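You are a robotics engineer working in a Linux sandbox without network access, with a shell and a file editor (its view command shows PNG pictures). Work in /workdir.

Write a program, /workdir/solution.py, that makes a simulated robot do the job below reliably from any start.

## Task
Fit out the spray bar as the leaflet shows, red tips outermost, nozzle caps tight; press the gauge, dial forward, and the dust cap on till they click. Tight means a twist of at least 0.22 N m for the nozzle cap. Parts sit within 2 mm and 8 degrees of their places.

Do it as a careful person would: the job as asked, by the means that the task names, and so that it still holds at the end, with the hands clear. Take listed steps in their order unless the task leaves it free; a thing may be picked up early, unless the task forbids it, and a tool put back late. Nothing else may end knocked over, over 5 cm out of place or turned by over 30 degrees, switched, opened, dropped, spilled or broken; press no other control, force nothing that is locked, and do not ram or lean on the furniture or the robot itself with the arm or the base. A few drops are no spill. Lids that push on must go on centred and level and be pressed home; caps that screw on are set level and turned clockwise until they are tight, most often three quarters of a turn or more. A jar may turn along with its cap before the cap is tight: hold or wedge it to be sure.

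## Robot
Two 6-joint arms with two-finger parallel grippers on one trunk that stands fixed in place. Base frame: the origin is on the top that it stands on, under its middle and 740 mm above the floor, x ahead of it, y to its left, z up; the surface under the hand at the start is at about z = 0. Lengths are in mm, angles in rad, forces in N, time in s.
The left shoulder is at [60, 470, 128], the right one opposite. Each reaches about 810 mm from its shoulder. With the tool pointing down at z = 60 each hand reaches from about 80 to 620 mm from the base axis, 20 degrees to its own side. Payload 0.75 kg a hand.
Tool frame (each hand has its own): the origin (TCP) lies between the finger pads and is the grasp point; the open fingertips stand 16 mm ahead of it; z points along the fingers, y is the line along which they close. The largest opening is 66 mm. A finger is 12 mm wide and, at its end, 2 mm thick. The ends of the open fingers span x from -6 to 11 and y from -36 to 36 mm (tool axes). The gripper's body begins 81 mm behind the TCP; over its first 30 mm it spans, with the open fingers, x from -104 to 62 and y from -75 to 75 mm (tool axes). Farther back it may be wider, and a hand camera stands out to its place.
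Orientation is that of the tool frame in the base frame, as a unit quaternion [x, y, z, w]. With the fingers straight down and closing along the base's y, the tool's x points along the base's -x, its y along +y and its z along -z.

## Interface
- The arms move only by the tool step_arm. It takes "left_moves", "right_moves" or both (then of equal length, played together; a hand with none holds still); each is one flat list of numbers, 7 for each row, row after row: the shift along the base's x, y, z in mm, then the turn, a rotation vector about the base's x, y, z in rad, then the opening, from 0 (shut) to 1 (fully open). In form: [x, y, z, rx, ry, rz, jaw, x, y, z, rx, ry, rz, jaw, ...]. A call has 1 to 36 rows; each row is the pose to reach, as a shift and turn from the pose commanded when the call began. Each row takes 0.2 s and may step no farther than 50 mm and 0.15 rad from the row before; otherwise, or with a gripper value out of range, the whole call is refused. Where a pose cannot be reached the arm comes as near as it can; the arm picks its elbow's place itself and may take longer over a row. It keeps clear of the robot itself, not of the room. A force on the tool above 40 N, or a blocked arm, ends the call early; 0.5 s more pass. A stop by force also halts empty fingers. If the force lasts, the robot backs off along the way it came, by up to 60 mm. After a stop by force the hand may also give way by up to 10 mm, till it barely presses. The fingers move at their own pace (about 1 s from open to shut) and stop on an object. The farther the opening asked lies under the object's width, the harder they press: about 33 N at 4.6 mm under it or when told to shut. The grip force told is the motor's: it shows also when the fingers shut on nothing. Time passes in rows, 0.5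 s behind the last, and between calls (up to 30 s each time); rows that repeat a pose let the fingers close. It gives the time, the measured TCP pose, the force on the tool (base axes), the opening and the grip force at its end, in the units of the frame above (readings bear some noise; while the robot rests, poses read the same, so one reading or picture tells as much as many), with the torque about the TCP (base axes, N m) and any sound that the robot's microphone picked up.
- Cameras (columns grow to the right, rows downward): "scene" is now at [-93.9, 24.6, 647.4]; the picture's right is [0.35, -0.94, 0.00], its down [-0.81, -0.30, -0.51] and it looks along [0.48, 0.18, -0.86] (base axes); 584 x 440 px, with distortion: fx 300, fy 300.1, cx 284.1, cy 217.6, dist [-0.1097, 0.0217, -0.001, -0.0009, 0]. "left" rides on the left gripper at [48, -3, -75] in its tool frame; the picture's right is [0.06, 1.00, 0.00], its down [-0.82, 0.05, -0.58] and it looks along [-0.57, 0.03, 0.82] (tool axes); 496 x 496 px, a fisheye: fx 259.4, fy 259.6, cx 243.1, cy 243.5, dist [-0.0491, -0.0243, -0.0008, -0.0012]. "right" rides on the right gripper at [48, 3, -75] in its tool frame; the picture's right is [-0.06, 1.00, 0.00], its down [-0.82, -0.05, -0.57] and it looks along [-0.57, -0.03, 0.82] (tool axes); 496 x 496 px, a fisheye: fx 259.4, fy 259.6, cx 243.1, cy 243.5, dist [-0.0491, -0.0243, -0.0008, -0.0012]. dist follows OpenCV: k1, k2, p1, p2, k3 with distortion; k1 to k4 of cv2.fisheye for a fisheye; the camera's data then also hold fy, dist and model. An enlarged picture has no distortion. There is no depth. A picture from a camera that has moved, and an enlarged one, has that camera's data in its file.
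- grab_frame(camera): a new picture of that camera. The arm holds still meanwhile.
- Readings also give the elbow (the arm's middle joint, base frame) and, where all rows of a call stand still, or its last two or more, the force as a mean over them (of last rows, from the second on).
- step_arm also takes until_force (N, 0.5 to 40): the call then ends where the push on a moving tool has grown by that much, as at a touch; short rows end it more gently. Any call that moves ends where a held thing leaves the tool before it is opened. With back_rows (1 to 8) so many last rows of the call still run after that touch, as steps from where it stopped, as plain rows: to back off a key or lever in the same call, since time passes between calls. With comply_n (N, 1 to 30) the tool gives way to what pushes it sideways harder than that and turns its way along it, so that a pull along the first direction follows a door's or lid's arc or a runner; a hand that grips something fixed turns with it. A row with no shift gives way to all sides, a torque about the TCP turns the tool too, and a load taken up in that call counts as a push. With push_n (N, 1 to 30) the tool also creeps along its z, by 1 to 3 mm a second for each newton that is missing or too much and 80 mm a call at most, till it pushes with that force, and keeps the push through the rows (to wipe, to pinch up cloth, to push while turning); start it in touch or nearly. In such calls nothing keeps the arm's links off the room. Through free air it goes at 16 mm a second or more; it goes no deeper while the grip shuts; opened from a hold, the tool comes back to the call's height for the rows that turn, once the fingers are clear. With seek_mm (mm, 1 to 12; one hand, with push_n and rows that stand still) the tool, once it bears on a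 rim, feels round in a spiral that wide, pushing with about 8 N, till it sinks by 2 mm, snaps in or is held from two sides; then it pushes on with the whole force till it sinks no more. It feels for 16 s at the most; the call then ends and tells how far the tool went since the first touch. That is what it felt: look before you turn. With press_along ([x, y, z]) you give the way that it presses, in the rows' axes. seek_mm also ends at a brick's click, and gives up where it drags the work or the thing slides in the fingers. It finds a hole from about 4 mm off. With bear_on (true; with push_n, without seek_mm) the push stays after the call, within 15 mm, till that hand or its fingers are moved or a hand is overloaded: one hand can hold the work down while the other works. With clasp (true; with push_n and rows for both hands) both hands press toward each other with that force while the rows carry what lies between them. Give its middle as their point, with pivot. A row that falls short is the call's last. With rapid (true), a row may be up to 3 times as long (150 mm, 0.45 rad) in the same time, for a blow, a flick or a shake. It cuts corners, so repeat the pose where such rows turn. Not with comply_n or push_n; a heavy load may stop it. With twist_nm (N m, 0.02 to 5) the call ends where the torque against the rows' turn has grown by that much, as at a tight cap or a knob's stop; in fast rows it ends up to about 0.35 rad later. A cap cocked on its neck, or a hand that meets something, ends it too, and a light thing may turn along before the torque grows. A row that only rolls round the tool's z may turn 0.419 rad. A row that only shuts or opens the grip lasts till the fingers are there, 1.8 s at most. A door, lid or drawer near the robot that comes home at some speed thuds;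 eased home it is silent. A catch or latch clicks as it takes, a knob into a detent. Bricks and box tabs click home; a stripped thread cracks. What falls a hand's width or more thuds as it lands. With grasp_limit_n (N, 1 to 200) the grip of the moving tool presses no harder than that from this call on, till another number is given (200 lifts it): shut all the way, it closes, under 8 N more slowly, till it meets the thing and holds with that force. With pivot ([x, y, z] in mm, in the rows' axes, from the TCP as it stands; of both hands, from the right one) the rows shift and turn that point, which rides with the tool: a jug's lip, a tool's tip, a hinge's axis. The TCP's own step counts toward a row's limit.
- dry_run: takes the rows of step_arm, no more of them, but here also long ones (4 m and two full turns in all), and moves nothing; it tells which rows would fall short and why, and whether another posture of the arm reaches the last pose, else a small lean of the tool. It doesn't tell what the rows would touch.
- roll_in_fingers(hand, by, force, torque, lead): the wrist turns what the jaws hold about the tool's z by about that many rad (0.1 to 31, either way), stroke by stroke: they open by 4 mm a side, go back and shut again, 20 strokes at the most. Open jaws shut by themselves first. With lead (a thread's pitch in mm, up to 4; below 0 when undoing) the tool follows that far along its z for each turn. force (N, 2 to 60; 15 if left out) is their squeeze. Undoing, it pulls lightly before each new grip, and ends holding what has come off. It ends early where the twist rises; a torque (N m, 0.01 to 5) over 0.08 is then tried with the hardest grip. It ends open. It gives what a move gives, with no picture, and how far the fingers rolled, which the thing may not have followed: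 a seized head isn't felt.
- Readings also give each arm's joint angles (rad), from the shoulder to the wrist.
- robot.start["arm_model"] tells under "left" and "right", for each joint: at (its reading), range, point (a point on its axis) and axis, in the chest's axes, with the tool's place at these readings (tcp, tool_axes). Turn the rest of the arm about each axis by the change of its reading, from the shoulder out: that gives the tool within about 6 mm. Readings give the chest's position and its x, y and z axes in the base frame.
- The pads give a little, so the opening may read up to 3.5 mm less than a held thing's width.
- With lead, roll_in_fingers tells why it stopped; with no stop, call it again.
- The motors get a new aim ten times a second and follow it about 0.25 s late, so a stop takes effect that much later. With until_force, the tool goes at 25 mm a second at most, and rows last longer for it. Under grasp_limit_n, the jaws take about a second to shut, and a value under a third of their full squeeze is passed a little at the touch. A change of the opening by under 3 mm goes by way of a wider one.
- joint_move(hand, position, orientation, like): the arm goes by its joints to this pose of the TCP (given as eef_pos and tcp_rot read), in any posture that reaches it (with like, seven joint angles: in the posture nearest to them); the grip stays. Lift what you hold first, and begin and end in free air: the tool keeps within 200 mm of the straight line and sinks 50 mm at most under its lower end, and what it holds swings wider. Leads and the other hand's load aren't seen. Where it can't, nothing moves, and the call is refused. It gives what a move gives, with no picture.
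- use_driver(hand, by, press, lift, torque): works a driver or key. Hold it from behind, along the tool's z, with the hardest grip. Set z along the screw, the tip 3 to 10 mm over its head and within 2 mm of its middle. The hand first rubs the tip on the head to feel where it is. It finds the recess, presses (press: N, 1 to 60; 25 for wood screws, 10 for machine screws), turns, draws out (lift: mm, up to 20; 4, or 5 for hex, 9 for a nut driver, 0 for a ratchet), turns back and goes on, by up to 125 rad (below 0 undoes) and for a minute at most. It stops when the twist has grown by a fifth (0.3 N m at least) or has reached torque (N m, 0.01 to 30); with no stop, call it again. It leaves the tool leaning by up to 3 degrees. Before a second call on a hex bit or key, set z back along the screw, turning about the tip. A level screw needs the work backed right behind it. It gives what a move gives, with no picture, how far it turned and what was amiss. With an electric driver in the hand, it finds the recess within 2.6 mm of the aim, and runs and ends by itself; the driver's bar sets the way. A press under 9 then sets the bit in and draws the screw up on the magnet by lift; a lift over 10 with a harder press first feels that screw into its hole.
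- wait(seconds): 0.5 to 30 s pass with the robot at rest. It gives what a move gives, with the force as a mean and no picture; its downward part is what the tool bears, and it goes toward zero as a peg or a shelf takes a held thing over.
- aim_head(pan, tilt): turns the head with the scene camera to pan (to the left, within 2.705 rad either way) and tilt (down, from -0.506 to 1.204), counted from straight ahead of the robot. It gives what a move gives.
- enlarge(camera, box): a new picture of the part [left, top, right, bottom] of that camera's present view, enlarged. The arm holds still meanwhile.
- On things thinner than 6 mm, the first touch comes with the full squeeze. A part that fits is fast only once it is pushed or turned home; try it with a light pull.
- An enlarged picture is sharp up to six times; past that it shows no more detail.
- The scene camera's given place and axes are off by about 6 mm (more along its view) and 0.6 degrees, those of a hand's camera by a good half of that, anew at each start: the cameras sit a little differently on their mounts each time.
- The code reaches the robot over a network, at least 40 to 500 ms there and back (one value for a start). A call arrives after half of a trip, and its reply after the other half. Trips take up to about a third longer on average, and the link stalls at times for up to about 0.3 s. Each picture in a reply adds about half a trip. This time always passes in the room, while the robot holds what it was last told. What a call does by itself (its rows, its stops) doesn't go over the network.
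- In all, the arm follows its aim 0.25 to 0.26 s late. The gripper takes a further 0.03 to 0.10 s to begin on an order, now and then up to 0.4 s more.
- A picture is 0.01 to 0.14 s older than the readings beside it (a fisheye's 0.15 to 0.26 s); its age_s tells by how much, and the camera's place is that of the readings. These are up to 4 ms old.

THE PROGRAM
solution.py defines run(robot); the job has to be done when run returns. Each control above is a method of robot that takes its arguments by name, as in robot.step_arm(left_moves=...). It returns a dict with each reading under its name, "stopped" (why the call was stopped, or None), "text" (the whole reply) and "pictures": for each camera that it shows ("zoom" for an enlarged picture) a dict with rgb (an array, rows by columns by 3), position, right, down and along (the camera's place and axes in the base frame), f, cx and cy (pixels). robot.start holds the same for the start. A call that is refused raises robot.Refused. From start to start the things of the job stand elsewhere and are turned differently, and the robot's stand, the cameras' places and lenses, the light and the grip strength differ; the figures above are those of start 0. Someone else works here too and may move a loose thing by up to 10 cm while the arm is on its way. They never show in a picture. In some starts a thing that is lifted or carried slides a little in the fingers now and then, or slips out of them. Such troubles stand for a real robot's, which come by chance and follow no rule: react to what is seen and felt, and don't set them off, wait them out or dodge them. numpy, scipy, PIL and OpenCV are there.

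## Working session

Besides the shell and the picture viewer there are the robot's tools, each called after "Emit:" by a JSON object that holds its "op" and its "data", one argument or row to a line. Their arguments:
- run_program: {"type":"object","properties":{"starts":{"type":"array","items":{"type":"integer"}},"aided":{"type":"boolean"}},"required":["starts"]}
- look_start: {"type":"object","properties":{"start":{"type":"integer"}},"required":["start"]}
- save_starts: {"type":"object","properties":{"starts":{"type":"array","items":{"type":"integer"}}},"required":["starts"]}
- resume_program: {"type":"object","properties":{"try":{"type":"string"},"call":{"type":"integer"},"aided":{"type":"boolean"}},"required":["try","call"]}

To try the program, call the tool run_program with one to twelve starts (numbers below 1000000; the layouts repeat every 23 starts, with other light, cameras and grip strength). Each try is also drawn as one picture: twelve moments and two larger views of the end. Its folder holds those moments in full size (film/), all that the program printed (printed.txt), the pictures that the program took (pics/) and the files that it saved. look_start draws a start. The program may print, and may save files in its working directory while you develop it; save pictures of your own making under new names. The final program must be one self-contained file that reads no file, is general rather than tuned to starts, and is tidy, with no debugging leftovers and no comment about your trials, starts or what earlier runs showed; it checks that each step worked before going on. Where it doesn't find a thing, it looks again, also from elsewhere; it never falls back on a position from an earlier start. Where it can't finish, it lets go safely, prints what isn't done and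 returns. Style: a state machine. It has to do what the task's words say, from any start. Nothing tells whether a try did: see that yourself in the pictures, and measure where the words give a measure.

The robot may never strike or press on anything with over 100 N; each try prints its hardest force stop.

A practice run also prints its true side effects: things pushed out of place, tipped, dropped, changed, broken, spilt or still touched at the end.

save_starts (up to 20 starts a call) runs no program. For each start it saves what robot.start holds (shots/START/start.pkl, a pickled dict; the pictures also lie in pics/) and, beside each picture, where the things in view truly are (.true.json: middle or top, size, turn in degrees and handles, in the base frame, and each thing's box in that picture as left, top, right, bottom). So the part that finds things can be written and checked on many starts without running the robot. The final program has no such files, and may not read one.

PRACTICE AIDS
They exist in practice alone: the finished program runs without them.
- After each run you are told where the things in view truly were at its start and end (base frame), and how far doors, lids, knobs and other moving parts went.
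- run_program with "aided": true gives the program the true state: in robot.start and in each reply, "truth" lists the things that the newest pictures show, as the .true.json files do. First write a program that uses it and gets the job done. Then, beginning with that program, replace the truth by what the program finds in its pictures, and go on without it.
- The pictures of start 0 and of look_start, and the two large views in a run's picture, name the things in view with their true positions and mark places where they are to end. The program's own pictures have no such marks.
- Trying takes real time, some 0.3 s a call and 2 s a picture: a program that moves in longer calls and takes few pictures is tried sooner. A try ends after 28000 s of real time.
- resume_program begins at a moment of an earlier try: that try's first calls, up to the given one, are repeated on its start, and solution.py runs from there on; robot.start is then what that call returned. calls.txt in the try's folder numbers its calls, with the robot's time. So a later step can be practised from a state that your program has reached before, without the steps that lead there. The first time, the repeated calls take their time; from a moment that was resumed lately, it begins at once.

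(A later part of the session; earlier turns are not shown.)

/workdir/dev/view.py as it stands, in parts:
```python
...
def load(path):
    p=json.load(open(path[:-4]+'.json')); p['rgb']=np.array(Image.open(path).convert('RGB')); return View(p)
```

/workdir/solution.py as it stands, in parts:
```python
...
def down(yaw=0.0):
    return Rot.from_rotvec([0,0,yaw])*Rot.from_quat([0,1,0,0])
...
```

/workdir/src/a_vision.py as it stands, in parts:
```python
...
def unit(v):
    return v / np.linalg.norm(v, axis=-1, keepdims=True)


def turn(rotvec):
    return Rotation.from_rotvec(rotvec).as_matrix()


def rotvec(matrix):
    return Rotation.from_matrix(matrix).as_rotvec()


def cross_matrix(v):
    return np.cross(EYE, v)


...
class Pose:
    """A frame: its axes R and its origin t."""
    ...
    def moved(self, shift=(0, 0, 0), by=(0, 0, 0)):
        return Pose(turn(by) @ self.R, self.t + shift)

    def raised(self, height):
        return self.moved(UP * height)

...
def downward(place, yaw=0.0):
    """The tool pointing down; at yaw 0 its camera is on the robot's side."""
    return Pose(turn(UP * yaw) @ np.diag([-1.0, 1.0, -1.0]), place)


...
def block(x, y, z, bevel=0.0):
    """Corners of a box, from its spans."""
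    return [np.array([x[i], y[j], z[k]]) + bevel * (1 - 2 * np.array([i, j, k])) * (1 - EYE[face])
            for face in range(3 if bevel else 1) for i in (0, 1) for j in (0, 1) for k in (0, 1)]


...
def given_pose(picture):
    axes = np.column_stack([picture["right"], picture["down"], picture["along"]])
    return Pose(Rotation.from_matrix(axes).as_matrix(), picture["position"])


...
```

View /tmp/m.png

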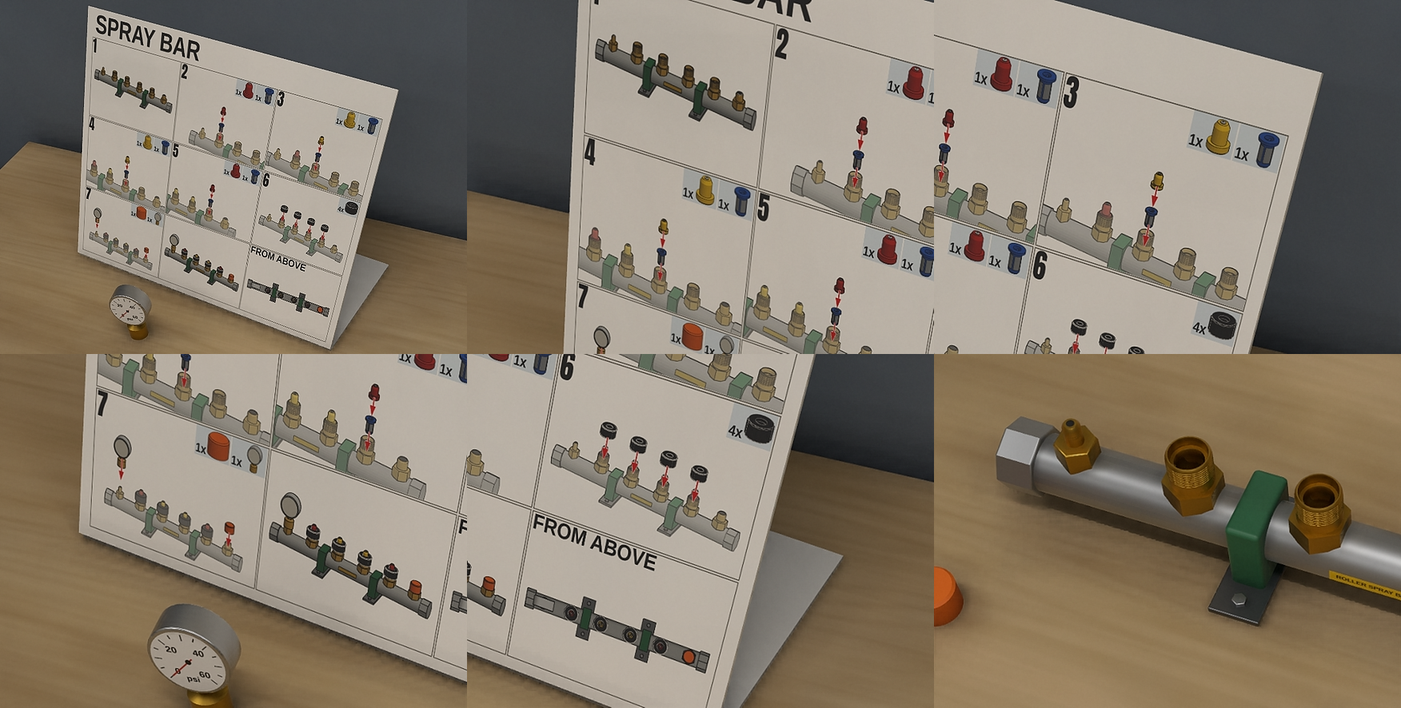

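View /tmp/m2.png

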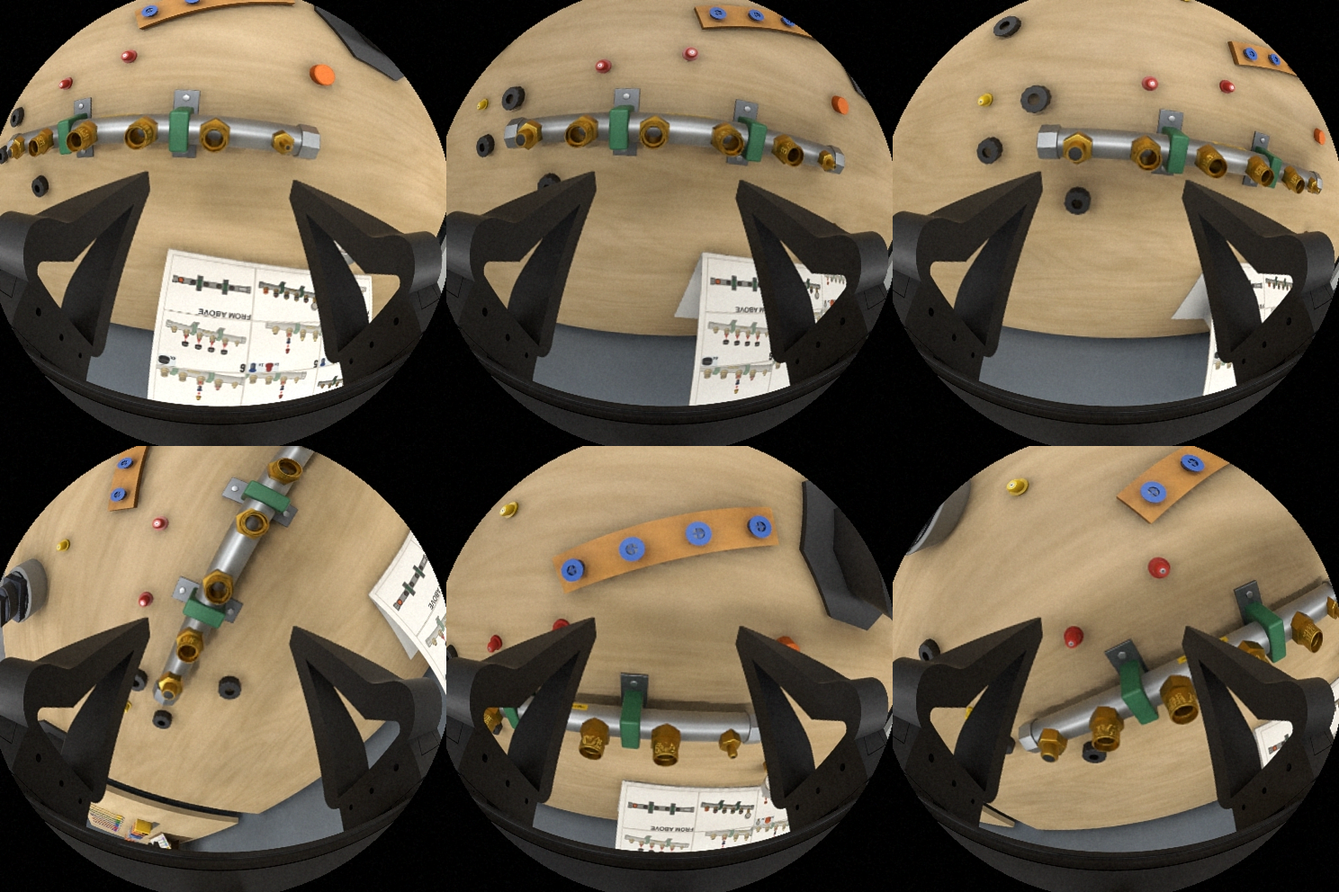

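```bash
cd /workdir; python3 - <<'E'
import pickle,numpy as np
s=pickle.load(open('shots/0/start.pkl','rb'))
print({k:(v if k not in('pictures','arm_model','text') else '...') for k,v in s.items()})
for k,v in s['arm_model']['left'].items(): print(k,v)
print({k:v for k,v in s['pictures']['left'].items() if k!='rgb'})
L=pickle.load(open('runs/006_start0/log.pkl','rb'))
print(L[1][2]['text'])
print({k:v for k,v in L[1][2].items() if k not in('text',)})
for n,k,r in L:
    if n=='enlarge': print(k,r['text'],{a:b for a,b in r['pictures']['zoom'].items() if a!='rgb'}); break
for n,k,r in L:
    if n=='grab_frame': print(list(r)); break
E
```

```text
{'stopped': None, 'text': '...', 'clock': 0.0, 'left_eef_pos': [285.5, 306.3, 351.6], 'left_tcp_rot': [0.001, 1.0, 0.003, -0.003], 'left_wrist_force': [-0.9, -0.5, 0.9], 'left_moment': [0.07, 0.01, 0.03], 'left_opening': 66.0, 'left_grip_force': 0.1, 'left_joint angles': [0.628, -0.183, 0.0, 1.353, 0.0, 1.979, 0.627], 'left_elbow': [62.9, 468.0, 434.1], 'right_eef_pos': [395.5, -470.1, 204.4], 'right_tcp_rot': [-0.002, 1.0, -0.001, -0.005], 'right_wrist_force': [-0.4, 0.3, -1.0], 'right_moment': [-0.03, -0.05, 0.03], 'right_opening': 66.0, 'right_grip_force': 0.0, 'right_joint angles': [0.0, -0.068, 0.0, 1.73, -0.002, 1.492, -0.003], 'right_elbow': [99.2, -470.2, 431.1], 'chest position': [0.1, 0.0, 128.0], 'chest axes': [[1.0, 0.0, 0.0], [0.0, 1.0, 0.0], [0.0, 0.0, 1.0]], 'head pan, tilt': [0.356, 1.033], 'pictures': '...', 'arm_model': '...'}
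at [0.62884, -0.18326, 0.0, 1.35246, -0.00052, 1.98008, 0.62622]
range [[-3.05433, 3.05433], [-1.81514, 1.22173], [0.0, 0.0], [0.03491, 3.10669], [-3.05433, 3.05433], [-1.8326, 2.19911], [-3.05433, 3.05433]]
point [[60.0, 470.0, -48.0], [60.0, 470.0, 0.0], [60.0, 470.0, 0.0], [63.1, 467.7, 305.9], [212.0, 359.4, 384.0], [286.4, 305.3, 423.1], [285.8, 305.8, 318.4]]
axis [[0.0, 0.0, -1.0], [0.5882, 0.8087, 0.0], [0.0, 0.0, 0.0], [0.5882, 0.8087, 0.0], [-0.7444, 0.5414, -0.3909], [0.588, 0.8089, 0.0005], [0.0059, -0.0049, 1.0]]
slides [False, False, False, False, False, False, False]
tcp [285.4, 306.3, 223.4]
tool_axes [[-1.0, 0.0016, 0.0051], [0.0016, 1.0, 0.0049], [-0.0051, 0.0049, -1.0]]
{'position': array([238. , 304. , 426.2]), 'right': array([-0.0579,  0.9983,  0.005 ]), 'down': array([0.8192, 0.0446, 0.5718]), 'along': array([ 0.5706,  0.0372, -0.8204]), 'f': 259.4, 'cx': 243.1, 'cy': 243.5, 'fy': 259.6, 'dist': array([-0.0491, -0.0243, -0.0008, -0.0012]), 'model': 'fisheye', 'age_s': 0.236}
clock: 2.3
left_eef_pos: [229.1, 331.3, 104.5]
left_tcp_rot: [0.001, 1.0, -0.002, 0.003]
left_wrist_force: [1.9, -0.9, 5.7]
left_moment: [0.12, 0.25, -0.07]
left_opening: 66.0
left_grip_force: 0.1
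left_joint angles: [0.688, -0.379, 0.0, 2.379, -0.002, 1.134, 0.684]
left_elbow: [17.0, 505.1, 428.9]
right_eef_pos: [395.5, -470.0, 204.3]
right_tcp_rot: [-0.003, 1.0, -0.001, -0.005]
right_wrist_force: [0.8, 0.2, 2.5]
right_moment: [0.04, 0.27, 0.05]
right_opening: 66.0
right_grip_force: 0.1
right_joint angles: [0.002, -0.068, 0.0, 1.73, -0.002, 1.491, -0.003]
right_elbow: [99.2, -470.2, 431.1]
left joints allow a turn about the tool's z of: [3.665, -2.269]
chest position: [0.1, 0.0, 128.0]
chest axes: [[1.0, 0.0, 0.0], [0.0, 1.0, 0.0], [0.0, 0.0, 1.0]]
head pan, tilt: [0.356, 1.033]
{'stopped': None, 'clock': 2.3, 'left_eef_pos': [229.1, 331.3, 104.5], 'left_tcp_rot': [0.001, 1.0, -0.002, 0.003], 'left_wrist_force': [1.9, -0.9, 5.7], 'left_moment': [0.12, 0.25, -0.07], 'left_opening': 66.0, 'left_grip_force': 0.1, 'left_joint angles': [0.688, -0.379, 0.0, 2.379, -0.002, 1.134, 0.684], 'left_elbow': [17.0, 505.1, 428.9], 'right_eef_pos': [395.5, -470.0, 204.3], 'right_tcp_rot': [-0.003, 1.0, -0.001, -0.005], 'right_wrist_force': [0.8, 0.2, 2.5], 'right_moment': [0.04, 0.27, 0.05], 'right_opening': 66.0, 'right_grip_force': 0.1, 'right_joint angles': [0.002, -0.068, 0.0, 1.73, -0.002, 1.491, -0.003], 'right_elbow': [99.2, -470.2, 431.1], "left joints allow a turn about the tool's z of": [3.665, -2.269], 'chest position': [0.1, 0.0, 128.0], 'chest axes': [[1.0, 0.0, 0.0], [0.0, 1.0, 0.0], [0.0, 0.0, 1.0]], 'head pan, tilt': [0.356, 1.033], 'truth': [{'name': 'blue strainer', 'centre': [95.0, 313.0, 16.0], 'size': [19.0, 19.0, 22.0], 'yaw': -71.0, 'tilt': 0, 'foot_top_z': [5.0, 27.0]}, {'name': 'blue strainer', 'centre': [112.0, 266.0, 16.0], 'size': [19.0, 19.0, 22.0], 'yaw': -71.0, 'tilt': 0, 'foot_top_z': [5.0, 27.0]}, {'name': 'blue strainer', 'centre': [128.0, 219.0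, 16.0], 'size': [19.0, 19.0, 22.0], 'yaw': -71.0, 'tilt': 0, 'foot_top_z': [5.0, 27.0]}, {'name': 'blue strainer', 'centre': [145.0, 171.0, 16.0], 'size': [19.0, 19.0, 22.0], 'yaw': -71.0, 'tilt': 0, 'foot_top_z': [5.0, 27.0]}, {'name': 'red cone tip', 'centre': [207.0, 147.0, 10.0], 'size': [19.0, 19.0, 19.0], 'yaw': -57.0, 'tilt': 0, 'foot_top_z': [0.0, 19.0]}, {'name': 'yellow cone tip', 'centre': [71.0, 85.0, 10.0], 'size': [19.0, 19.0, 19.0], 'yaw': -64.0, 'tilt': 0, 'foot_top_z': [0.0, 19.0]}, {'name': 'yellow cone tip', 'centre': [244.0, -155.0, 10.0], 'size': [19.0, 19.0, 19.0], 'yaw': -68.0, 'tilt': 0, 'foot_top_z': [0.0, 19.0]}, {'name': 'red cone tip', 'centre': [227.0, 48.0, 10.0], 'size': [19.0, 19.0, 19.0], 'yaw': -79.0, 'tilt': 0, 'foot_top_z': [0.0, 19.0]}, {'name': 'nozzle cap', 'centre': [136.0, -132.0, 9.0], 'size': [35.0, 33.0, 18.0], 'yaw': -85.0, 'tilt': 0, 'foot_top_z': [0.0, 18.0]}, {'name': 'nozzle cap', 'centre': [250.0, -83.0, 9.0], 'size': [35.0, 33.0, 18.0], 'yaw': -102.0, 'tilt': 0, 'foot_top_z': [0.0, 18.0]}, {'name': 'nozzle cap', 'centre': [386.0, -30.0, 9.0], 'size': [35.0, 33.0, 18.0], 'yaw': -71.0, 'tilt': 0, 'foot_top_z': [0.0, 18.0]}, {'name': 'nozzle cap', 'centre': [314.0, -151.0, 9.0], 'size': [35.0, 33.0, 18.0], 'yaw': -117.0, 'tilt': 0, 'foot_top_z': [0.0, 18.0]}, {'name': 'pressure gauge', 'centre': [435.0, 455.0, 38.0], 'size': [50.0, 25.0, 75.0], 'yaw': -81.0, 'tilt': 0, 'foot_top_z': [0.0, 75.0]}, {'name': 'orange dust cap', 'centre': [211.0, 378.0, 9.0], 'size': [28.0, 27.0, 18.0], 'yaw': -79.0, 'tilt': 0, 'foot_top_z': [0.0, 19.0]}, {'name': 'strainer rack', 'centre': [120.0, 242.0, 7.0], 'size': [190.0, 36.0, 14.0], 'yaw': -71.0, 'tilt': 0, 'foot_top_z': [0.0, 14.0]}, {'name': 'leaflet', 'centre': [614.0, 394.0, 133.0],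 'size': [420.0, 193.0, 265.0], 'yaw': -98.0, 'tilt': 0, 'foot_top_z': [0.0, 265.0]}], 'pictures': {}}
{'camera': 'left', 'box': [97, 160, 217, 280]} 3.29 times; it has an f, cx and cy of its own {'position': array([112.7, 328. , 169.2]), 'right': array([-0.0595,  0.9982,  0.0079]), 'down': array([0.818 , 0.0443, 0.5735]), 'along': array([ 0.5721,  0.0405, -0.8192]), 'f': 852.9, 'cx': 582.1, 'cy': 344.6, 'age_s': 0.23}
['stopped', 'text', 'taken', 'truth', 'pictures']
```

```bash
cd /workdir; cat > src/b_arm.py <<'E'
# ---------------------------------------------------------------- arms

JOINTS = [0, 1, 3, 4, 5, 6]
PLAY = np.array([3, 16, 9, 6, 5, 3]) / 1000     # friction lets a joint rest so far from its aim
RUN_UP = np.array([6, 10, 10, 10, 10, 6]) / 1000
FULL_OPENING = 66.0


class Chain:
    """An arm's nominal kinematics."""

    def __init__(self, start, hand):
        model = start["arm_model"][hand]
        chest = Pose(np.transpose(start["chest axes"]), start["chest position"])
        self.zero, self.range = np.array(model["at"])[JOINTS], np.array(model["range"])[JOINTS]
        self.points = chest(model["point"])[JOINTS]
        self.axes = unit(np.array(model["axis"])[JOINTS]) @ chest.R.T
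        self.end = chest @ Pose(turn(rotvec(np.transpose(model["tool_axes"]))), model["tcp"])

    def forward(self, q):
        """The tool's pose and its Jacobian."""
        frame, points, axes = Pose(), [], []
        for point, axis, R in zip(self.points, self.axes, turn(self.axes * (q - self.zero)[:, None])):
            points.append(frame(point))
            axes.append(frame.R @ axis)
            frame = frame @ Pose(R, point - R @ point)
        tool = frame @ self.end
        return tool, np.vstack([np.cross(axes, tool.t - points).T, np.transpose(axes)])

    def inverse(self, pose, q):
        scale = np.array([1, 1, 1, 200, 200, 200])
        for _ in range(60):
            tool, jacobian = self.forward(q)
            miss, slope = scale * tool.to(pose), scale[:, None] * jacobian
            if np.abs(miss).max() < 0.005:
                break
            step = np.linalg.solve(slope.T @ slope + 4 * np.eye(6), slope.T @ miss)
            q = np.clip(q + step * min(1, 0.3 / np.abs(step).max()), *self.range.T)
        return q


class Arm:
    """One arm.  A Kalman filter learns from its pictures how far it truly is from its readings."""

    STEADY = np.r_[[0.03] * 6, 0.015, 0.015, 10, 10, 4, 0.008, 0.008, 0.012]   # joints, sag, base
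    PASSING = np.r_[[1.2] * 3, [0.006] * 3]                                    # what changes as it moves

    def __init__(self, robot, hand):
        self.robot, self.hand = robot, hand
        self.chain = Chain(robot.start, hand)
        self.shoulder = self.chain.points[1]
        self.error, self.doubt = np.zeros(20), np.diag(np.r_[self.STEADY, self.PASSING] ** 2)
        self.slack = np.zeros(6)
        self.read(robot.start)
        self.jaw = self.opening
        self.mount = self.reading.inv @ given_pose(robot.start["pictures"][hand])

    def read(self, reply):
        self.reply = reply
        self.reading = Pose(Rotation.from_quat(reply[self.hand + "_tcp_rot"]).as_matrix(),
                            reply[self.hand + "_eef_pos"])
        self.q = self.chain.inverse(self.reading, np.array(reply[self.hand + "_joint angles"])[JOINTS])
        self.opening = reply[self.hand + "_opening"]

    # -- where the tool is

    def _basis(self, q):
        tool, jacobian = self.chain.forward(q)
        sag = jacobian[:, 1:3] * jacobian[2, 1:3] / 400
        base = np.block([[EYE, -cross_matrix(tool.t - [250, 100, 0])], [0 * EYE, EYE]])
        return tool, np.c_[jacobian, sag, base, np.eye(6)]

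    @property
    def tool(self):
        tool, basis = self._basis(self.q)
        return tool.moved(*np.split(basis @ self.error, 2))

    def joints_for(self, pose, q):
        for _ in range(3):
            q = self.chain.inverse(pose.moved(*np.split(-self._basis(q)[1] @ self.error, 2)), q)
        return q

    # -- moving

    def follow(self, legs, **options):
        """Play straight legs, each given as its joint aim and its pace (1 is the fastest)."""
        poses = [self.chain.forward(self.q + self.slack)[0]]
        for aim, pace in legs:
            start = poses[-1]
            way = start.to(self.chain.forward(aim)[0])
            count = int(max(np.linalg.norm(way[:3]) / 45, np.linalg.norm(way[3:]) / 0.14) / pace) + 1
            poses += [start.moved(*np.split(way * (i + 1) / count, 2)) for i in range(count)]
        before = self.reading
        for first in range(0, len(poses) - 1, 20):
            rows = [[*poses[first].to(pose), self.jaw / FULL_OPENING] for pose in poses[first + 1:first + 21]]
            self.read(self.robot.step_arm(**{self.hand + "_moves": np.ravel(rows).tolist()}, **options))
            if self.reply["stopped"]:
                break
        self.slack = np.clip(legs[-1][0] - self.q, -PLAY, PLAY)

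    def settle(self, pose, hold=1, pace=0.12, run=1.0):
        """Come to rest at a pose with every joint at the edge of its play, ready to go on down."""
        q = self.joints_for(pose, self.q)
        side = np.sign(np.linalg.solve(self.chain.forward(q)[1], np.r_[-UP, 0, 0, 0]))
        side[[0, 3, 5]] = 1
        back, aim = q - side * (PLAY + run * RUN_UP), q + side * PLAY
        self.follow([(back, 0.7)] + [(back, 1)] * hold + [(aim, pace), (aim, 1)])
        self.slack = side * PLAY

    def glide(self, pose, pace=0.3, **options):
        aim = self.joints_for(pose, self.q) + self.slack
        self.follow([(aim, pace), (aim, 1)], **options)
E
cat > dev/logger.py <<'E'


# ---- dev only
import pickle as _pickle
np.set_printoptions(precision=2, suppress=True, linewidth=200)
class _Log:
    def __init__(s, robot):
        s._r, s.start, s.Refused, s.log = robot, robot.start, robot.Refused, [('start', {}, robot.start)]
    def __getattr__(s, name):
        def call(**kw):
            try: r = getattr(s._r, name)(**kw)
            except s.Refused as e:
                s.log.append((name, kw, str(e))); raise
            s.log.append((name, kw, r)); return r
        return call
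_run = run
def run(robot):
    g = _Log(robot)
    try: _run(g)
    finally: _pickle.dump(g.log, open('log.pkl', 'wb'))
E
cat > dev/build.sh <<'E'
#!/bin/bash
# usage: build.sh [extra.py ...]   -> solution.py with dev logger
cd /workdir
python3 - "$@" <<'P'
import sys,glob
parts=[open(f).read() for f in sorted(glob.glob('src/*.py'))]+[open(f).read() for f in sys.argv[1:]]
s='\n\n'.join(parts)+open('dev/logger.py').read()
compile(s,'solution.py','exec')
open('solution.py','w').write(s)
P
E
chmod +x dev/build.sh
cat > dev/e1.py <<'E'
def run(robot):
    rng=np.random.default_rng(1)
    a=Arm(robot,'left')
    def show(tag,p):
        e=p.to(a.tool); print(tag,e[:3],np.degrees(e[3:]),'dq',1000*(a.q-a.joints_for(p,a.q)),a.reply['clock'],a.reply['stopped'])
    for place in ([300,258,150],[300,-26,150],[130,250,90]):
        a.glide(downward([*place[:2],190]),1)
        for hold,pace,run_ in ((1,.12,1),(0,.3,1),(1,.3,2),(1,.06,1)):
            print(place,hold,pace,run_)
            for k in range(4):
                p=downward(place+rng.normal(0,1.5,3))
                a.settle(p,hold,pace,run_); show(' settle',p)
        a.read(robot.wait(seconds=1.0)); show(' wait',p)
        for pace in (.1,.3):
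            a.settle(p); show(' settle',p); p1=a.tool.raised(-25)
            a.glide(p1,pace); show(' glide %s'%pace,p1)
            p1=a.tool.raised(-5);a.glide(p1,pace); show(' glide5',p1)
        a.glide(downward([*place[:2],190]),1)
E
dev/build.sh dev/e1.py
```

```text
(no output)
```

Emit:
{"op": "run_program", "data": {
  "starts": [0,1,2],
  "aided": true
}}

```text
start 0: the program ran to its end; ended at 157 s after 75 calls; force stops 0; side effects: none; picture: runs/007_start0/film.png
truly, at the start (base frame, mm): blue strainer middle [95.0, 313.0, 16.0], turned -71.0 degrees; blue strainer middle [112.0, 266.0, 16.0], turned -71.0 degrees; blue strainer middle [128.0, 219.0, 16.0], turned -71.0 degrees; blue strainer middle [145.0, 171.0, 16.0], turned -71.0 degrees; red cone tip middle [207.0, 147.0, 10.0], turned -57.0 degrees; yellow cone tip middle [71.0, 85.0, 10.0], turned -64.0 degrees; yellow cone tip middle [244.0, -155.0, 10.0], turned -68.0 degrees; red cone tip middle [227.0, 48.0, 10.0], turned -79.0 degrees; nozzle cap middle [136.0, -132.0, 9.0], turned -85.0 degrees; nozzle cap middle [250.0, -83.0, 9.0], turned -102.0 degrees; nozzle cap middle [386.0, -30.0, 9.0], turned -71.0 degrees; nozzle cap middle [314.0, -151.0, 9.0], turned -117.0 degrees; pressure gauge middle [435.0, 455.0, 38.0], turned -81.0 degrees; orange dust cap middle [211.0, 378.0, 9.0], turned -79.0 degrees; strainer rack middle [120.0, 242.0, 7.0], turned -71.0 degrees; leaflet middle [614.0, 394.0, 133.0], turned -98.0 degrees
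truly, at the end (base frame, mm): blue strainer middle [95.0, 313.0, 16.0], turned -71.0 degrees; blue strainer middle [112.0, 266.0, 16.0], turned -71.0 degrees; blue strainer middle [128.0, 219.0, 16.0], turned -71.0 degrees; blue strainer middle [145.0, 171.0, 16.0], turned -71.0 degrees; red cone tip middle [207.0, 147.0, 10.0], turned -57.0 degrees; yellow cone tip middle [71.0, 85.0, 10.0], turned -64.0 degrees; yellow cone tip middle [244.0, -155.0, 10.0], turned -68.0 degrees; red cone tip middle [227.0, 48.0, 10.0], turned -79.0 degrees; nozzle cap middle [136.0, -132.0, 9.0], turned -85.0 degrees; nozzle cap middle [250.0, -83.0, 9.0], turned -102.0 degrees; nozzle cap middle [386.0, -30.0, 9.0], turned -71.0 degrees; nozzle cap middle [314.0, -151.0, 9.0], turned -117.0 degrees; pressure gauge middle [435.0, 455.0, 38.0], turned -81.0 degrees; orange dust cap middle [211.0, 378.0, 9.0], turned -79.0 degrees; strainer rack middle [120.0, 242.0, 7.0], turned -71.0 degrees
1.85  5.35  9.22  1.04 -2.95 -0.08] 101.5 None
 glide5 [ 0.1 -0.5  0.6] [-0.   -0.11 -0.  ] dq [ 0.88  2.   -5.66 -1.8   2.8   0.82] 102.8 None
[130, 250, 90] 1 0.12 1
 settle [-1.79  4.95  3.64] [-0.46 -0.34  0.  ] dq [  3.9  -32.06  13.84  -3.79   8.79   5.69] 110.1 None
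 settle [-1.2  -0.22 -0.49] [0.   0.11 0.23] dq [ 3.58  0.82  1.15  2.17 -1.39  6.55] 112.3 None
 settle [ 1.49 -0.3   0.77] [-0.   -0.11 -0.34] dq [-4.1   0.75 -3.56 -2.15  2.2  -9.1 ] 114.5 None
 settle [-0.67 -0.39  0.27] [-0.   -0.    0.11] dq [ 3.26  0.06 -1.08  0.    1.02  5.27] 116.8 None
[130, 250, 90] 0 0.3 1
 settle [-1.33  0.27 -1.17] [0.11 0.11 0.34] dq [ 3.99  1.66  2.98  1.48 -2.13  9.27] 118.5 None
 settle [0.78 0.69 0.22] [ 0.   -0.11 -0.  ] dq [-2.5  -2.29  1.16 -2.16  0.52 -1.49] 120.0 None
 settle [-0.35 -0.12  0.27] [-0.11 -0.23 -0.46] dq [ 4.38 -2.66  1.31 -3.66 -1.76 -1.87] 121.7 None
 settle [ 0.8  -0.55  0.6 ] [0.23 0.34 0.46] dq [-6.38  5.46 -7.08  5.07  7.26 -0.74] 123.3 None
[130, 250, 90] 1 0.3 2
 settle [-0.29 -0.11 -0.4 ] [-0.34 -0.11  0.11] dq [ 1.38 -3.52  4.69 -0.09 -7.5   3.42] 125.1 None
 settle [-0.43  0.38 -0.1 ] [ 0.23 -0.   -0.34] dq [ 2.37  1.13 -0.59 -1.42  3.26 -2.95] 126.9 None
 settle [1.28 0.12 0.06] [-0.11  0.11  0.23] dq [-7.63 -0.06 -0.17  2.87 -1.05 -5.01] 128.8 None
 settle [ 0.06 -0.98 -0.1 ] [ 0.11 -0.23 -0.34] dq [ 4.79  4.   -3.13 -5.   -0.14  1.16] 130.6 None
[130, 250, 90] 1 0.06 1
 settle [-0.99  1.08 -0.34] [-0.11  0.23  0.23] dq [-1.15 -4.53  5.22  5.03 -1.38  0.45] 133.7 None
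 settle [-0.03 -0.02 -0.17] [-0.11  0.11 -0.11] dq [-2.01 -0.54  1.14  2.87 -1.89 -5.39] 136.7 None
 settle [-0.31 -0.41  1.04] [-0.   -0.23 -0.11] dq [ 5.08 -1.73 -2.4  -4.35  2.96  5.14] 139.7 None
 settle [-0.49  0.08 -0.52] [ 0.11 -0.11  0.11] dq [ 4.05  1.1   1.01 -2.85 -0.81  7.41] 142.7 None
 wait [-0.59  0.38 -0.92] [0.11 0.   0.11] dq [ 2.43  1.18  2.45 -0.69 -1.73  4.76] 144.5 None
 settle [1.31 0.08 0.78] [ 0.23 -0.    0.11] dq [-4.39  2.36 -5.02 -1.44  6.45 -1.71] 146.7 None
 glide 0.1 [-0.1 -0.  -0.4] [-0.  0.  0.] dq [ 0.41  0.82  0.85  0.   -1.66  0.41] 148.9 None
 glide5 [0.3 0.  0. ] [ 0.  0. -0.] dq [-1.22  0.32 -0.3  -0.   -0.01 -1.22] 150.3 None
 settle [ 0.01  0.18 -0.72] [-0.23  0.11 -0.23] dq [-3.03 -1.43  3.98  3.61 -5.71 -8.76] 152.7 None
 glide 0.3 [-1.  -0.5  0.4] [-0.11 -0.11 -0.23] dq [ 5.89 -2.07  0.32 -1.58 -0.79  2.78] 154.1 None
 glide5 [-0.3 -0.5 -0.5] [-0.    0.    0.57] dq [ 1.92  2.5  -0.32 -0.03 -2.2  11.93] 155.3 None

start 1: the program ran to its end; ended at 156 s after 75 calls; force stops 0; side effects: none; picture: runs/007_start1/film.png
truly, at the start (base frame, mm): blue strainer middle [126.0, 282.0, 16.0], turned -65.0 degrees; blue strainer middle [147.0, 236.0, 16.0], turned -65.0 degrees; blue strainer middle [168.0, 191.0, 16.0], turned -65.0 degrees; blue strainer middle [189.0, 145.0, 16.0], turned -65.0 degrees; red cone tip middle [251.0, 161.0, 10.0], turned -113.0 degrees; yellow cone tip middle [243.0, -53.0, 10.0], turned -53.0 degrees; yellow cone tip middle [122.0, 12.0, 10.0], turned -59.0 degrees; red cone tip middle [229.0, 69.0, 10.0], turned -69.0 degrees; nozzle cap middle [194.0, -202.0, 9.0], turned -69.0 degrees; nozzle cap middle [335.0, -71.0, 9.0], turned -69.0 degrees; nozzle cap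 middle [445.0, -180.0, 9.0], turned -99.0 degrees; nozzle cap middle [387.0, -150.0, 9.0], turned -98.0 degrees; pressure gauge middle [426.0, 363.0, 38.0], turned -59.0 degrees; orange dust cap middle [328.0, 490.0, 9.0], turned -57.0 degrees; strainer rack middle [157.0, 213.0, 7.0], turned -65.0 degrees; leaflet middle [617.0, 394.0, 133.0], turned -79.0 degrees
truly, at the end (base frame, mm): blue strainer middle [126.0, 282.0, 16.0], turned -65.0 degrees; blue strainer middle [147.0, 236.0, 16.0], turned -65.0 degrees; blue strainer middle [168.0, 191.0, 16.0], turned -65.0 degrees; blue strainer middle [189.0, 145.0, 16.0], turned -65.0 degrees; red cone tip middle [251.0, 161.0, 10.0], turned -113.0 degrees; yellow cone tip middle [243.0, -53.0, 10.0], turned -53.0 degrees; yellow cone tip middle [122.0, 12.0, 10.0], turned -59.0 degrees; red cone tip middle [229.0, 69.0, 10.0], turned -69.0 degrees; nozzle cap middle [194.0, -202.0, 9.0], turned -69.0 degrees; nozzle cap middle [335.0, -71.0, 9.0], turned -69.0 degrees; nozzle cap middle [445.0, -180.0, 9.0], turned -99.0 degrees; nozzle cap middle [387.0, -150.0, 9.0], turned -98.0 degrees; pressure gauge middle [426.0, 363.0, 38.0], turned -59.0 degrees; orange dust cap middle [328.0, 490.0, 9.0], turned -57.0 degrees; strainer rack middle [157.0, 213.0, 7.0], turned -65.0 degrees
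7 -0.   -4.7   0.16] 101.4 None
 glide5 [-0.4  0.3  0.1] [-0.  0. -0.] dq [ 0.42 -2.55  4.32 -0.   -1.77  0.41] 102.6 None
[130, 250, 90] 1 0.12 1
 settle [-2.99  3.95 -2.16] [ 0.46  0.23 -0.23] dq [ 6.07 -5.93 13.46  1.63  1.3   1.28] 109.7 None
 settle [-0.1   0.18  0.31] [ 0.34 -0.11  0.34] dq [ 3.36  2.31 -3.17 -4.18  5.99 11.32] 111.9 None
 settle [-0.21  0.2   0.47] [-0.11  0.11 -0.11] dq [-1.57 -2.66  0.52  2.84  0.85 -4.89] 114.1 None
 settle [ 0.33 -0.09 -0.43] [-0.11 -0.12 -0.11] dq [-0.11 -0.29  1.89 -1.49 -4.12 -1.38] 116.3 None
[130, 250, 90] 0 0.3 1
 settle [-0.33  0.07  0.23] [ 0.23 -0.11  0.11] dq [ 3.97  1.19 -1.93 -3.57  3.92  7.67] 117.9 None
 settle [-0.12 -0.01  0.02] [-0.   -0.23  0.11] dq [ 3.8  -0.95  0.75 -4.33 -0.98  7.83] 119.5 None
 settle [-0.15  0.68 -0.23] [ 0.    0.34 -0.11] dq [ -5.22  -0.69   1.49   6.49   1.08 -10.32] 121.1 None
 settle [ 0.9  -0.55  0.9 ] [-0.   -0.11 -0.11] dq [-1.31  0.68 -4.   -2.15  2.7  -2.3 ] 122.7 None
[130, 250, 90] 1 0.3 2
 settle [-0.89 -1.41 -1.  ] [-0.23 -0.23 -0.  ] dq [ 7.66  2.2   1.87 -2.99 -9.1   9.14] 124.5 None
 settle [0.97 0.48 0.7 ] [0.11 0.34 0.11] dq [-9.16  0.81 -3.35  5.72  6.36 -9.87] 126.3 None
 settle [0.08 0.32 0.16] [ 0.11 -0.23  0.  ] dq [ 3.12 -0.77  0.07 -5.01  1.45  5.5 ] 128.2 None
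 settle [-0.54  0.32 -0.9 ] [-0.23  0.11  0.11] dq [-0.87 -2.2   5.33  3.55 -6.34 -0.58] 130.0 None
[130, 250, 90] 1 0.06 1
 settle [ 0.51  0.28 -1.14] [ 0.11  0.   -0.34] dq [-1.94  3.09  1.61 -0.71 -2.79 -7.59] 133.0 None
 settle [0.07 0.08 1.03] [-0.   -0.11 -0.  ] dq [ 1.27 -2.55 -1.65 -2.17  3.61  2.3 ] 135.9 None
 settle [-0.61 -0.61  0.34] [-0.11  0.23 -0.  ] dq [-0.5   0.27 -1.51  5.03  0.56 -2.91] 139.0 None
 settle [-0.19  0.68  0.08] [ 0.11 -0.34 -0.  ] dq [ 5.31 -2.57  1.96 -7.18  0.68  8.72] 141.9 None
 wait [-0.39  0.88 -0.22] [ 0.11 -0.23  0.  ] dq [ 4.24 -2.45  2.98 -5.02  0.16  6.62] 143.8 None
 settle [ 0.61 -0.92 -0.42] [-0.11  0.23  0.11] dq [-5.08  4.06 -1.97  5.04 -2.71 -5.48] 146.0 None
 glide 0.1 [0.6 1.1 0.7] [ 0.11  0.   -0.  ] dq [-3.42 -3.22  0.19 -0.79  4.94 -2.95] 148.2 None
 glide5 [-0.1  0.2 -0.6] [-0.11 -0.    0.  ] dq [-0.42 -0.58  3.01  0.8  -4.32 -0.9 ] 149.6 None
 settle [ 0.51 -0.42 -0.12] [-0.   -0.   -0.11] dq [-1.54  2.18 -1.46 -0.   -0.71 -3.54] 152.0 None
 glide 0.3 [-0.6  0.1  0. ] [ 0.11 -0.    0.46] dq [ 2.84  0.34 -0.31 -0.72  1.88 11.25] 153.4 None
 glide5 [-0.  -0.2  0.6] [-0.11 -0.   -0.  ] dq [-0.27 -2.08 -0.49  0.76  0.66 -0.7 ] 154.6 None

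start 2: the program ran to its end; ended at 143 s after 75 calls; force stops 0; side effects: none; picture: runs/007_start2/film.png
truly, at the start (base frame, mm): blue strainer middle [187.0, 381.0, 16.0], turned -118.0 degrees; blue strainer middle [163.0, 337.0, 16.0], turned -118.0 degrees; blue strainer middle [139.0, 293.0, 16.0], turned -118.0 degrees; blue strainer middle [115.0, 249.0, 16.0], turned -118.0 degrees; red cone tip middle [122.0, 166.0, 10.0], turned -98.0 degrees; yellow cone tip middle [216.0, -36.0, 10.0], turned -61.0 degrees; yellow cone tip middle [280.0, -90.0, 10.0], turned -68.0 degrees; red cone tip middle [173.0, 56.0, 10.0], turned -114.0 degrees; nozzle cap middle [106.0, -175.0, 9.0], turned -55.0 degrees; nozzle cap middle [134.0, -42.0, 9.0], turned -54.0 degrees; nozzle cap middle [451.0, -50.0, 9.0], turned -122.0 degrees; nozzle cap middle [384.0, -238.0, 9.0], turned -116.0 degrees; pressure gauge middle [286.0, 449.0, 38.0], turned -100.0 degrees; orange dust cap middle [216.0, 509.0, 9.0], turned -124.0 degrees; leaflet middle [489.0, 373.0, 133.0], turned -102.0 degrees; strainer rack middle [151.0, 315.0, 7.0], turned -118.0 degrees
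truly, at the end (base frame, mm): blue strainer middle [187.0, 381.0, 16.0], turned -118.0 degrees; blue strainer middle [163.0, 337.0, 16.0], turned -118.0 degrees; blue strainer middle [139.0, 293.0, 16.0], turned -118.0 degrees; blue strainer middle [115.0, 249.0, 16.0], turned -118.0 degrees; red cone tip middle [122.0, 166.0, 10.0], turned -98.0 degrees; yellow cone tip middle [216.0, -36.0, 10.0], turned -61.0 degrees; yellow cone tip middle [280.0, -90.0, 10.0], turned -68.0 degrees; red cone tip middle [173.0, 56.0, 10.0], turned -114.0 degrees; nozzle cap middle [106.0, -175.0, 9.0], turned -55.0 degrees; nozzle cap middle [134.0, -42.0, 9.0], turned -54.0 degrees; nozzle cap middle [451.0, -50.0, 9.0], turned -122.0 degrees; nozzle cap middle [384.0, -238.0, 9.0], turned -116.0 degrees; pressure gauge middle [286.0, 449.0, 38.0], turned -100.0 degrees; orange dust cap middle [216.0, 509.0, 9.0], turned -124.0 degrees; strainer rack middle [151.0, 315.0, 7.0], turned -118.0 degrees; leaflet middle [489.0, 373.0, 133.0], turned -102.0 degrees
.23 -5.52  8.11  0.   -2.58 -0.24] 92.8 None
 glide5 [-0.3  0.5 -0.1] [ 0.    0.11 -0.  ] dq [-0.56 -2.4   4.73  1.79 -1.45 -0.51] 93.8 None
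[130, 250, 90] 1 0.12 1
 settle [-2.99  4.05  5.54] [-0.92 -0.69 -0.11] dq [ 13.19 -40.47  13.83  -7.74   7.83  14.81] 100.4 None
 settle [ 0.7  -0.92  0.01] [-0.11 -0.    0.11] dq [-2.17  2.47 -2.19  0.7  -2.18 -0.5 ] 102.4 None
 settle [-0.81  0.4   0.47] [0.46 0.34 0.23] dq [-0.02  3.56 -4.83  3.7  10.71  2.27] 104.5 None
 settle [0.33 0.21 0.17] [-0.23 -0.23 -0.11] dq [ 0.61 -4.19  3.05 -2.96 -3.89  0.04] 106.5 None
[130, 250, 90] 0 0.3 1
 settle [-0.13  0.17 -0.57] [-0.    0.11  0.  ] dq [-1.33  0.83  1.43  2.16 -1.62 -2.37] 107.9 None
 settle [-0.52 -0.41  0.82] [0.   0.   0.11] dq [ 2.67 -0.69 -2.5   0.    3.18  4.67] 109.3 None
 settle [-0.15  0.18  0.77] [ 0.   -0.   -0.23] dq [ 0.39 -2.21 -0.99 -0.    3.21 -3.61] 110.7 None
 settle [ 0.6  -0.45 -1.2 ] [ 0.23 -0.    0.23] dq [-0.81  7.01 -1.66 -1.38 -1.54  3.85] 112.2 None
[130, 250, 90] 1 0.3 2
 settle [ 1.31 -1.81  0.1 ] [-0.23 -0.34 -0.23] dq [ 0.85  3.27 -3.27 -5.13 -5.66 -0.63] 113.8 None
 settle [-0.83  1.08  0.8 ] [0.11 0.46 0.  ] dq [-4.17 -2.93 -0.48  7.88  7.87 -7.89] 115.4 None
 settle [-0.22  0.02 -0.54] [-0.11 -0.11  0.23] dq [ 2.07 -1.    2.92 -1.52 -4.42  6.8 ] 117.1 None
 settle [0.46 0.82 0.4 ] [-0.11  0.11 -0.11] dq [-5.18 -3.9   1.88  2.86  0.76 -8.52] 118.7 None
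[130, 250, 90] 1 0.06 1
 settle [ 0.11  0.68 -0.54] [-0.11 -0.23  0.  ] dq [ 1.46 -3.33  4.93 -3.67 -4.71  3.22] 121.5 None
 settle [-1.03 -0.12 -0.67] [ 0.11 -0.   -0.11] dq [ 4.94  1.97  0.84 -0.66 -0.9   3.26] 124.3 None
 settle [-0.21  0.29  0.74] [-0.11 -0.    0.11] dq [-0.03 -3.9   0.63  0.68  1.36  1.65] 127.1 None
 settle [ 0.61 -0.82 -0.12] [-0.    0.11  0.11] dq [-3.02  4.04 -3.11  2.16 -0.3  -2.05] 129.9 None
 wait [ 0.31 -0.62 -0.62] [0.   0.11 0.11] dq [-2.08  4.   -1.17  2.16 -2.19 -1.12] 131.5 None
 settle [-0.09  0.28  0.08] [ 0.23 -0.11  0.  ] dq [ 2.68  1.05 -1.21 -3.55  3.36  4.36] 133.6 None
 glide 0.1 [-0.2  0.4  0.3] [ 0. -0. -0.] dq [ 0.29 -2.2   0.84  0.    1.36  0.28] 135.6 None
 glide5 [ 0.1 -0.4  0.1] [ 0. -0.  0.] dq [ 0.12  1.15 -1.49 -0.    0.35  0.12] 136.8 None
 settle [-0.19 -0.32 -0.42] [0.11 0.   0.  ] dq [ 1.72  2.97 -1.03 -0.7  -0.05  2.06] 139.0 None
 glide 0.3 [-0.5  1.5  0.3] [-0.    0.11  0.  ] dq [-1.62 -5.65  4.05  2.28  2.23 -2.9 ] 140.2 None
 glide5 [-0.1 -0.8 -0.2] [-0.11 -0.11 -0.  ] dq [ 2.59  1.25 -0.36 -1.57 -3.41  3.5 ] 141.2 None
```

```bash
ls /workdir/runs
```

```text
002_start1
003_start0
004_start0
005_start0
006_start0
007_start0
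007_start1
007_start2
```

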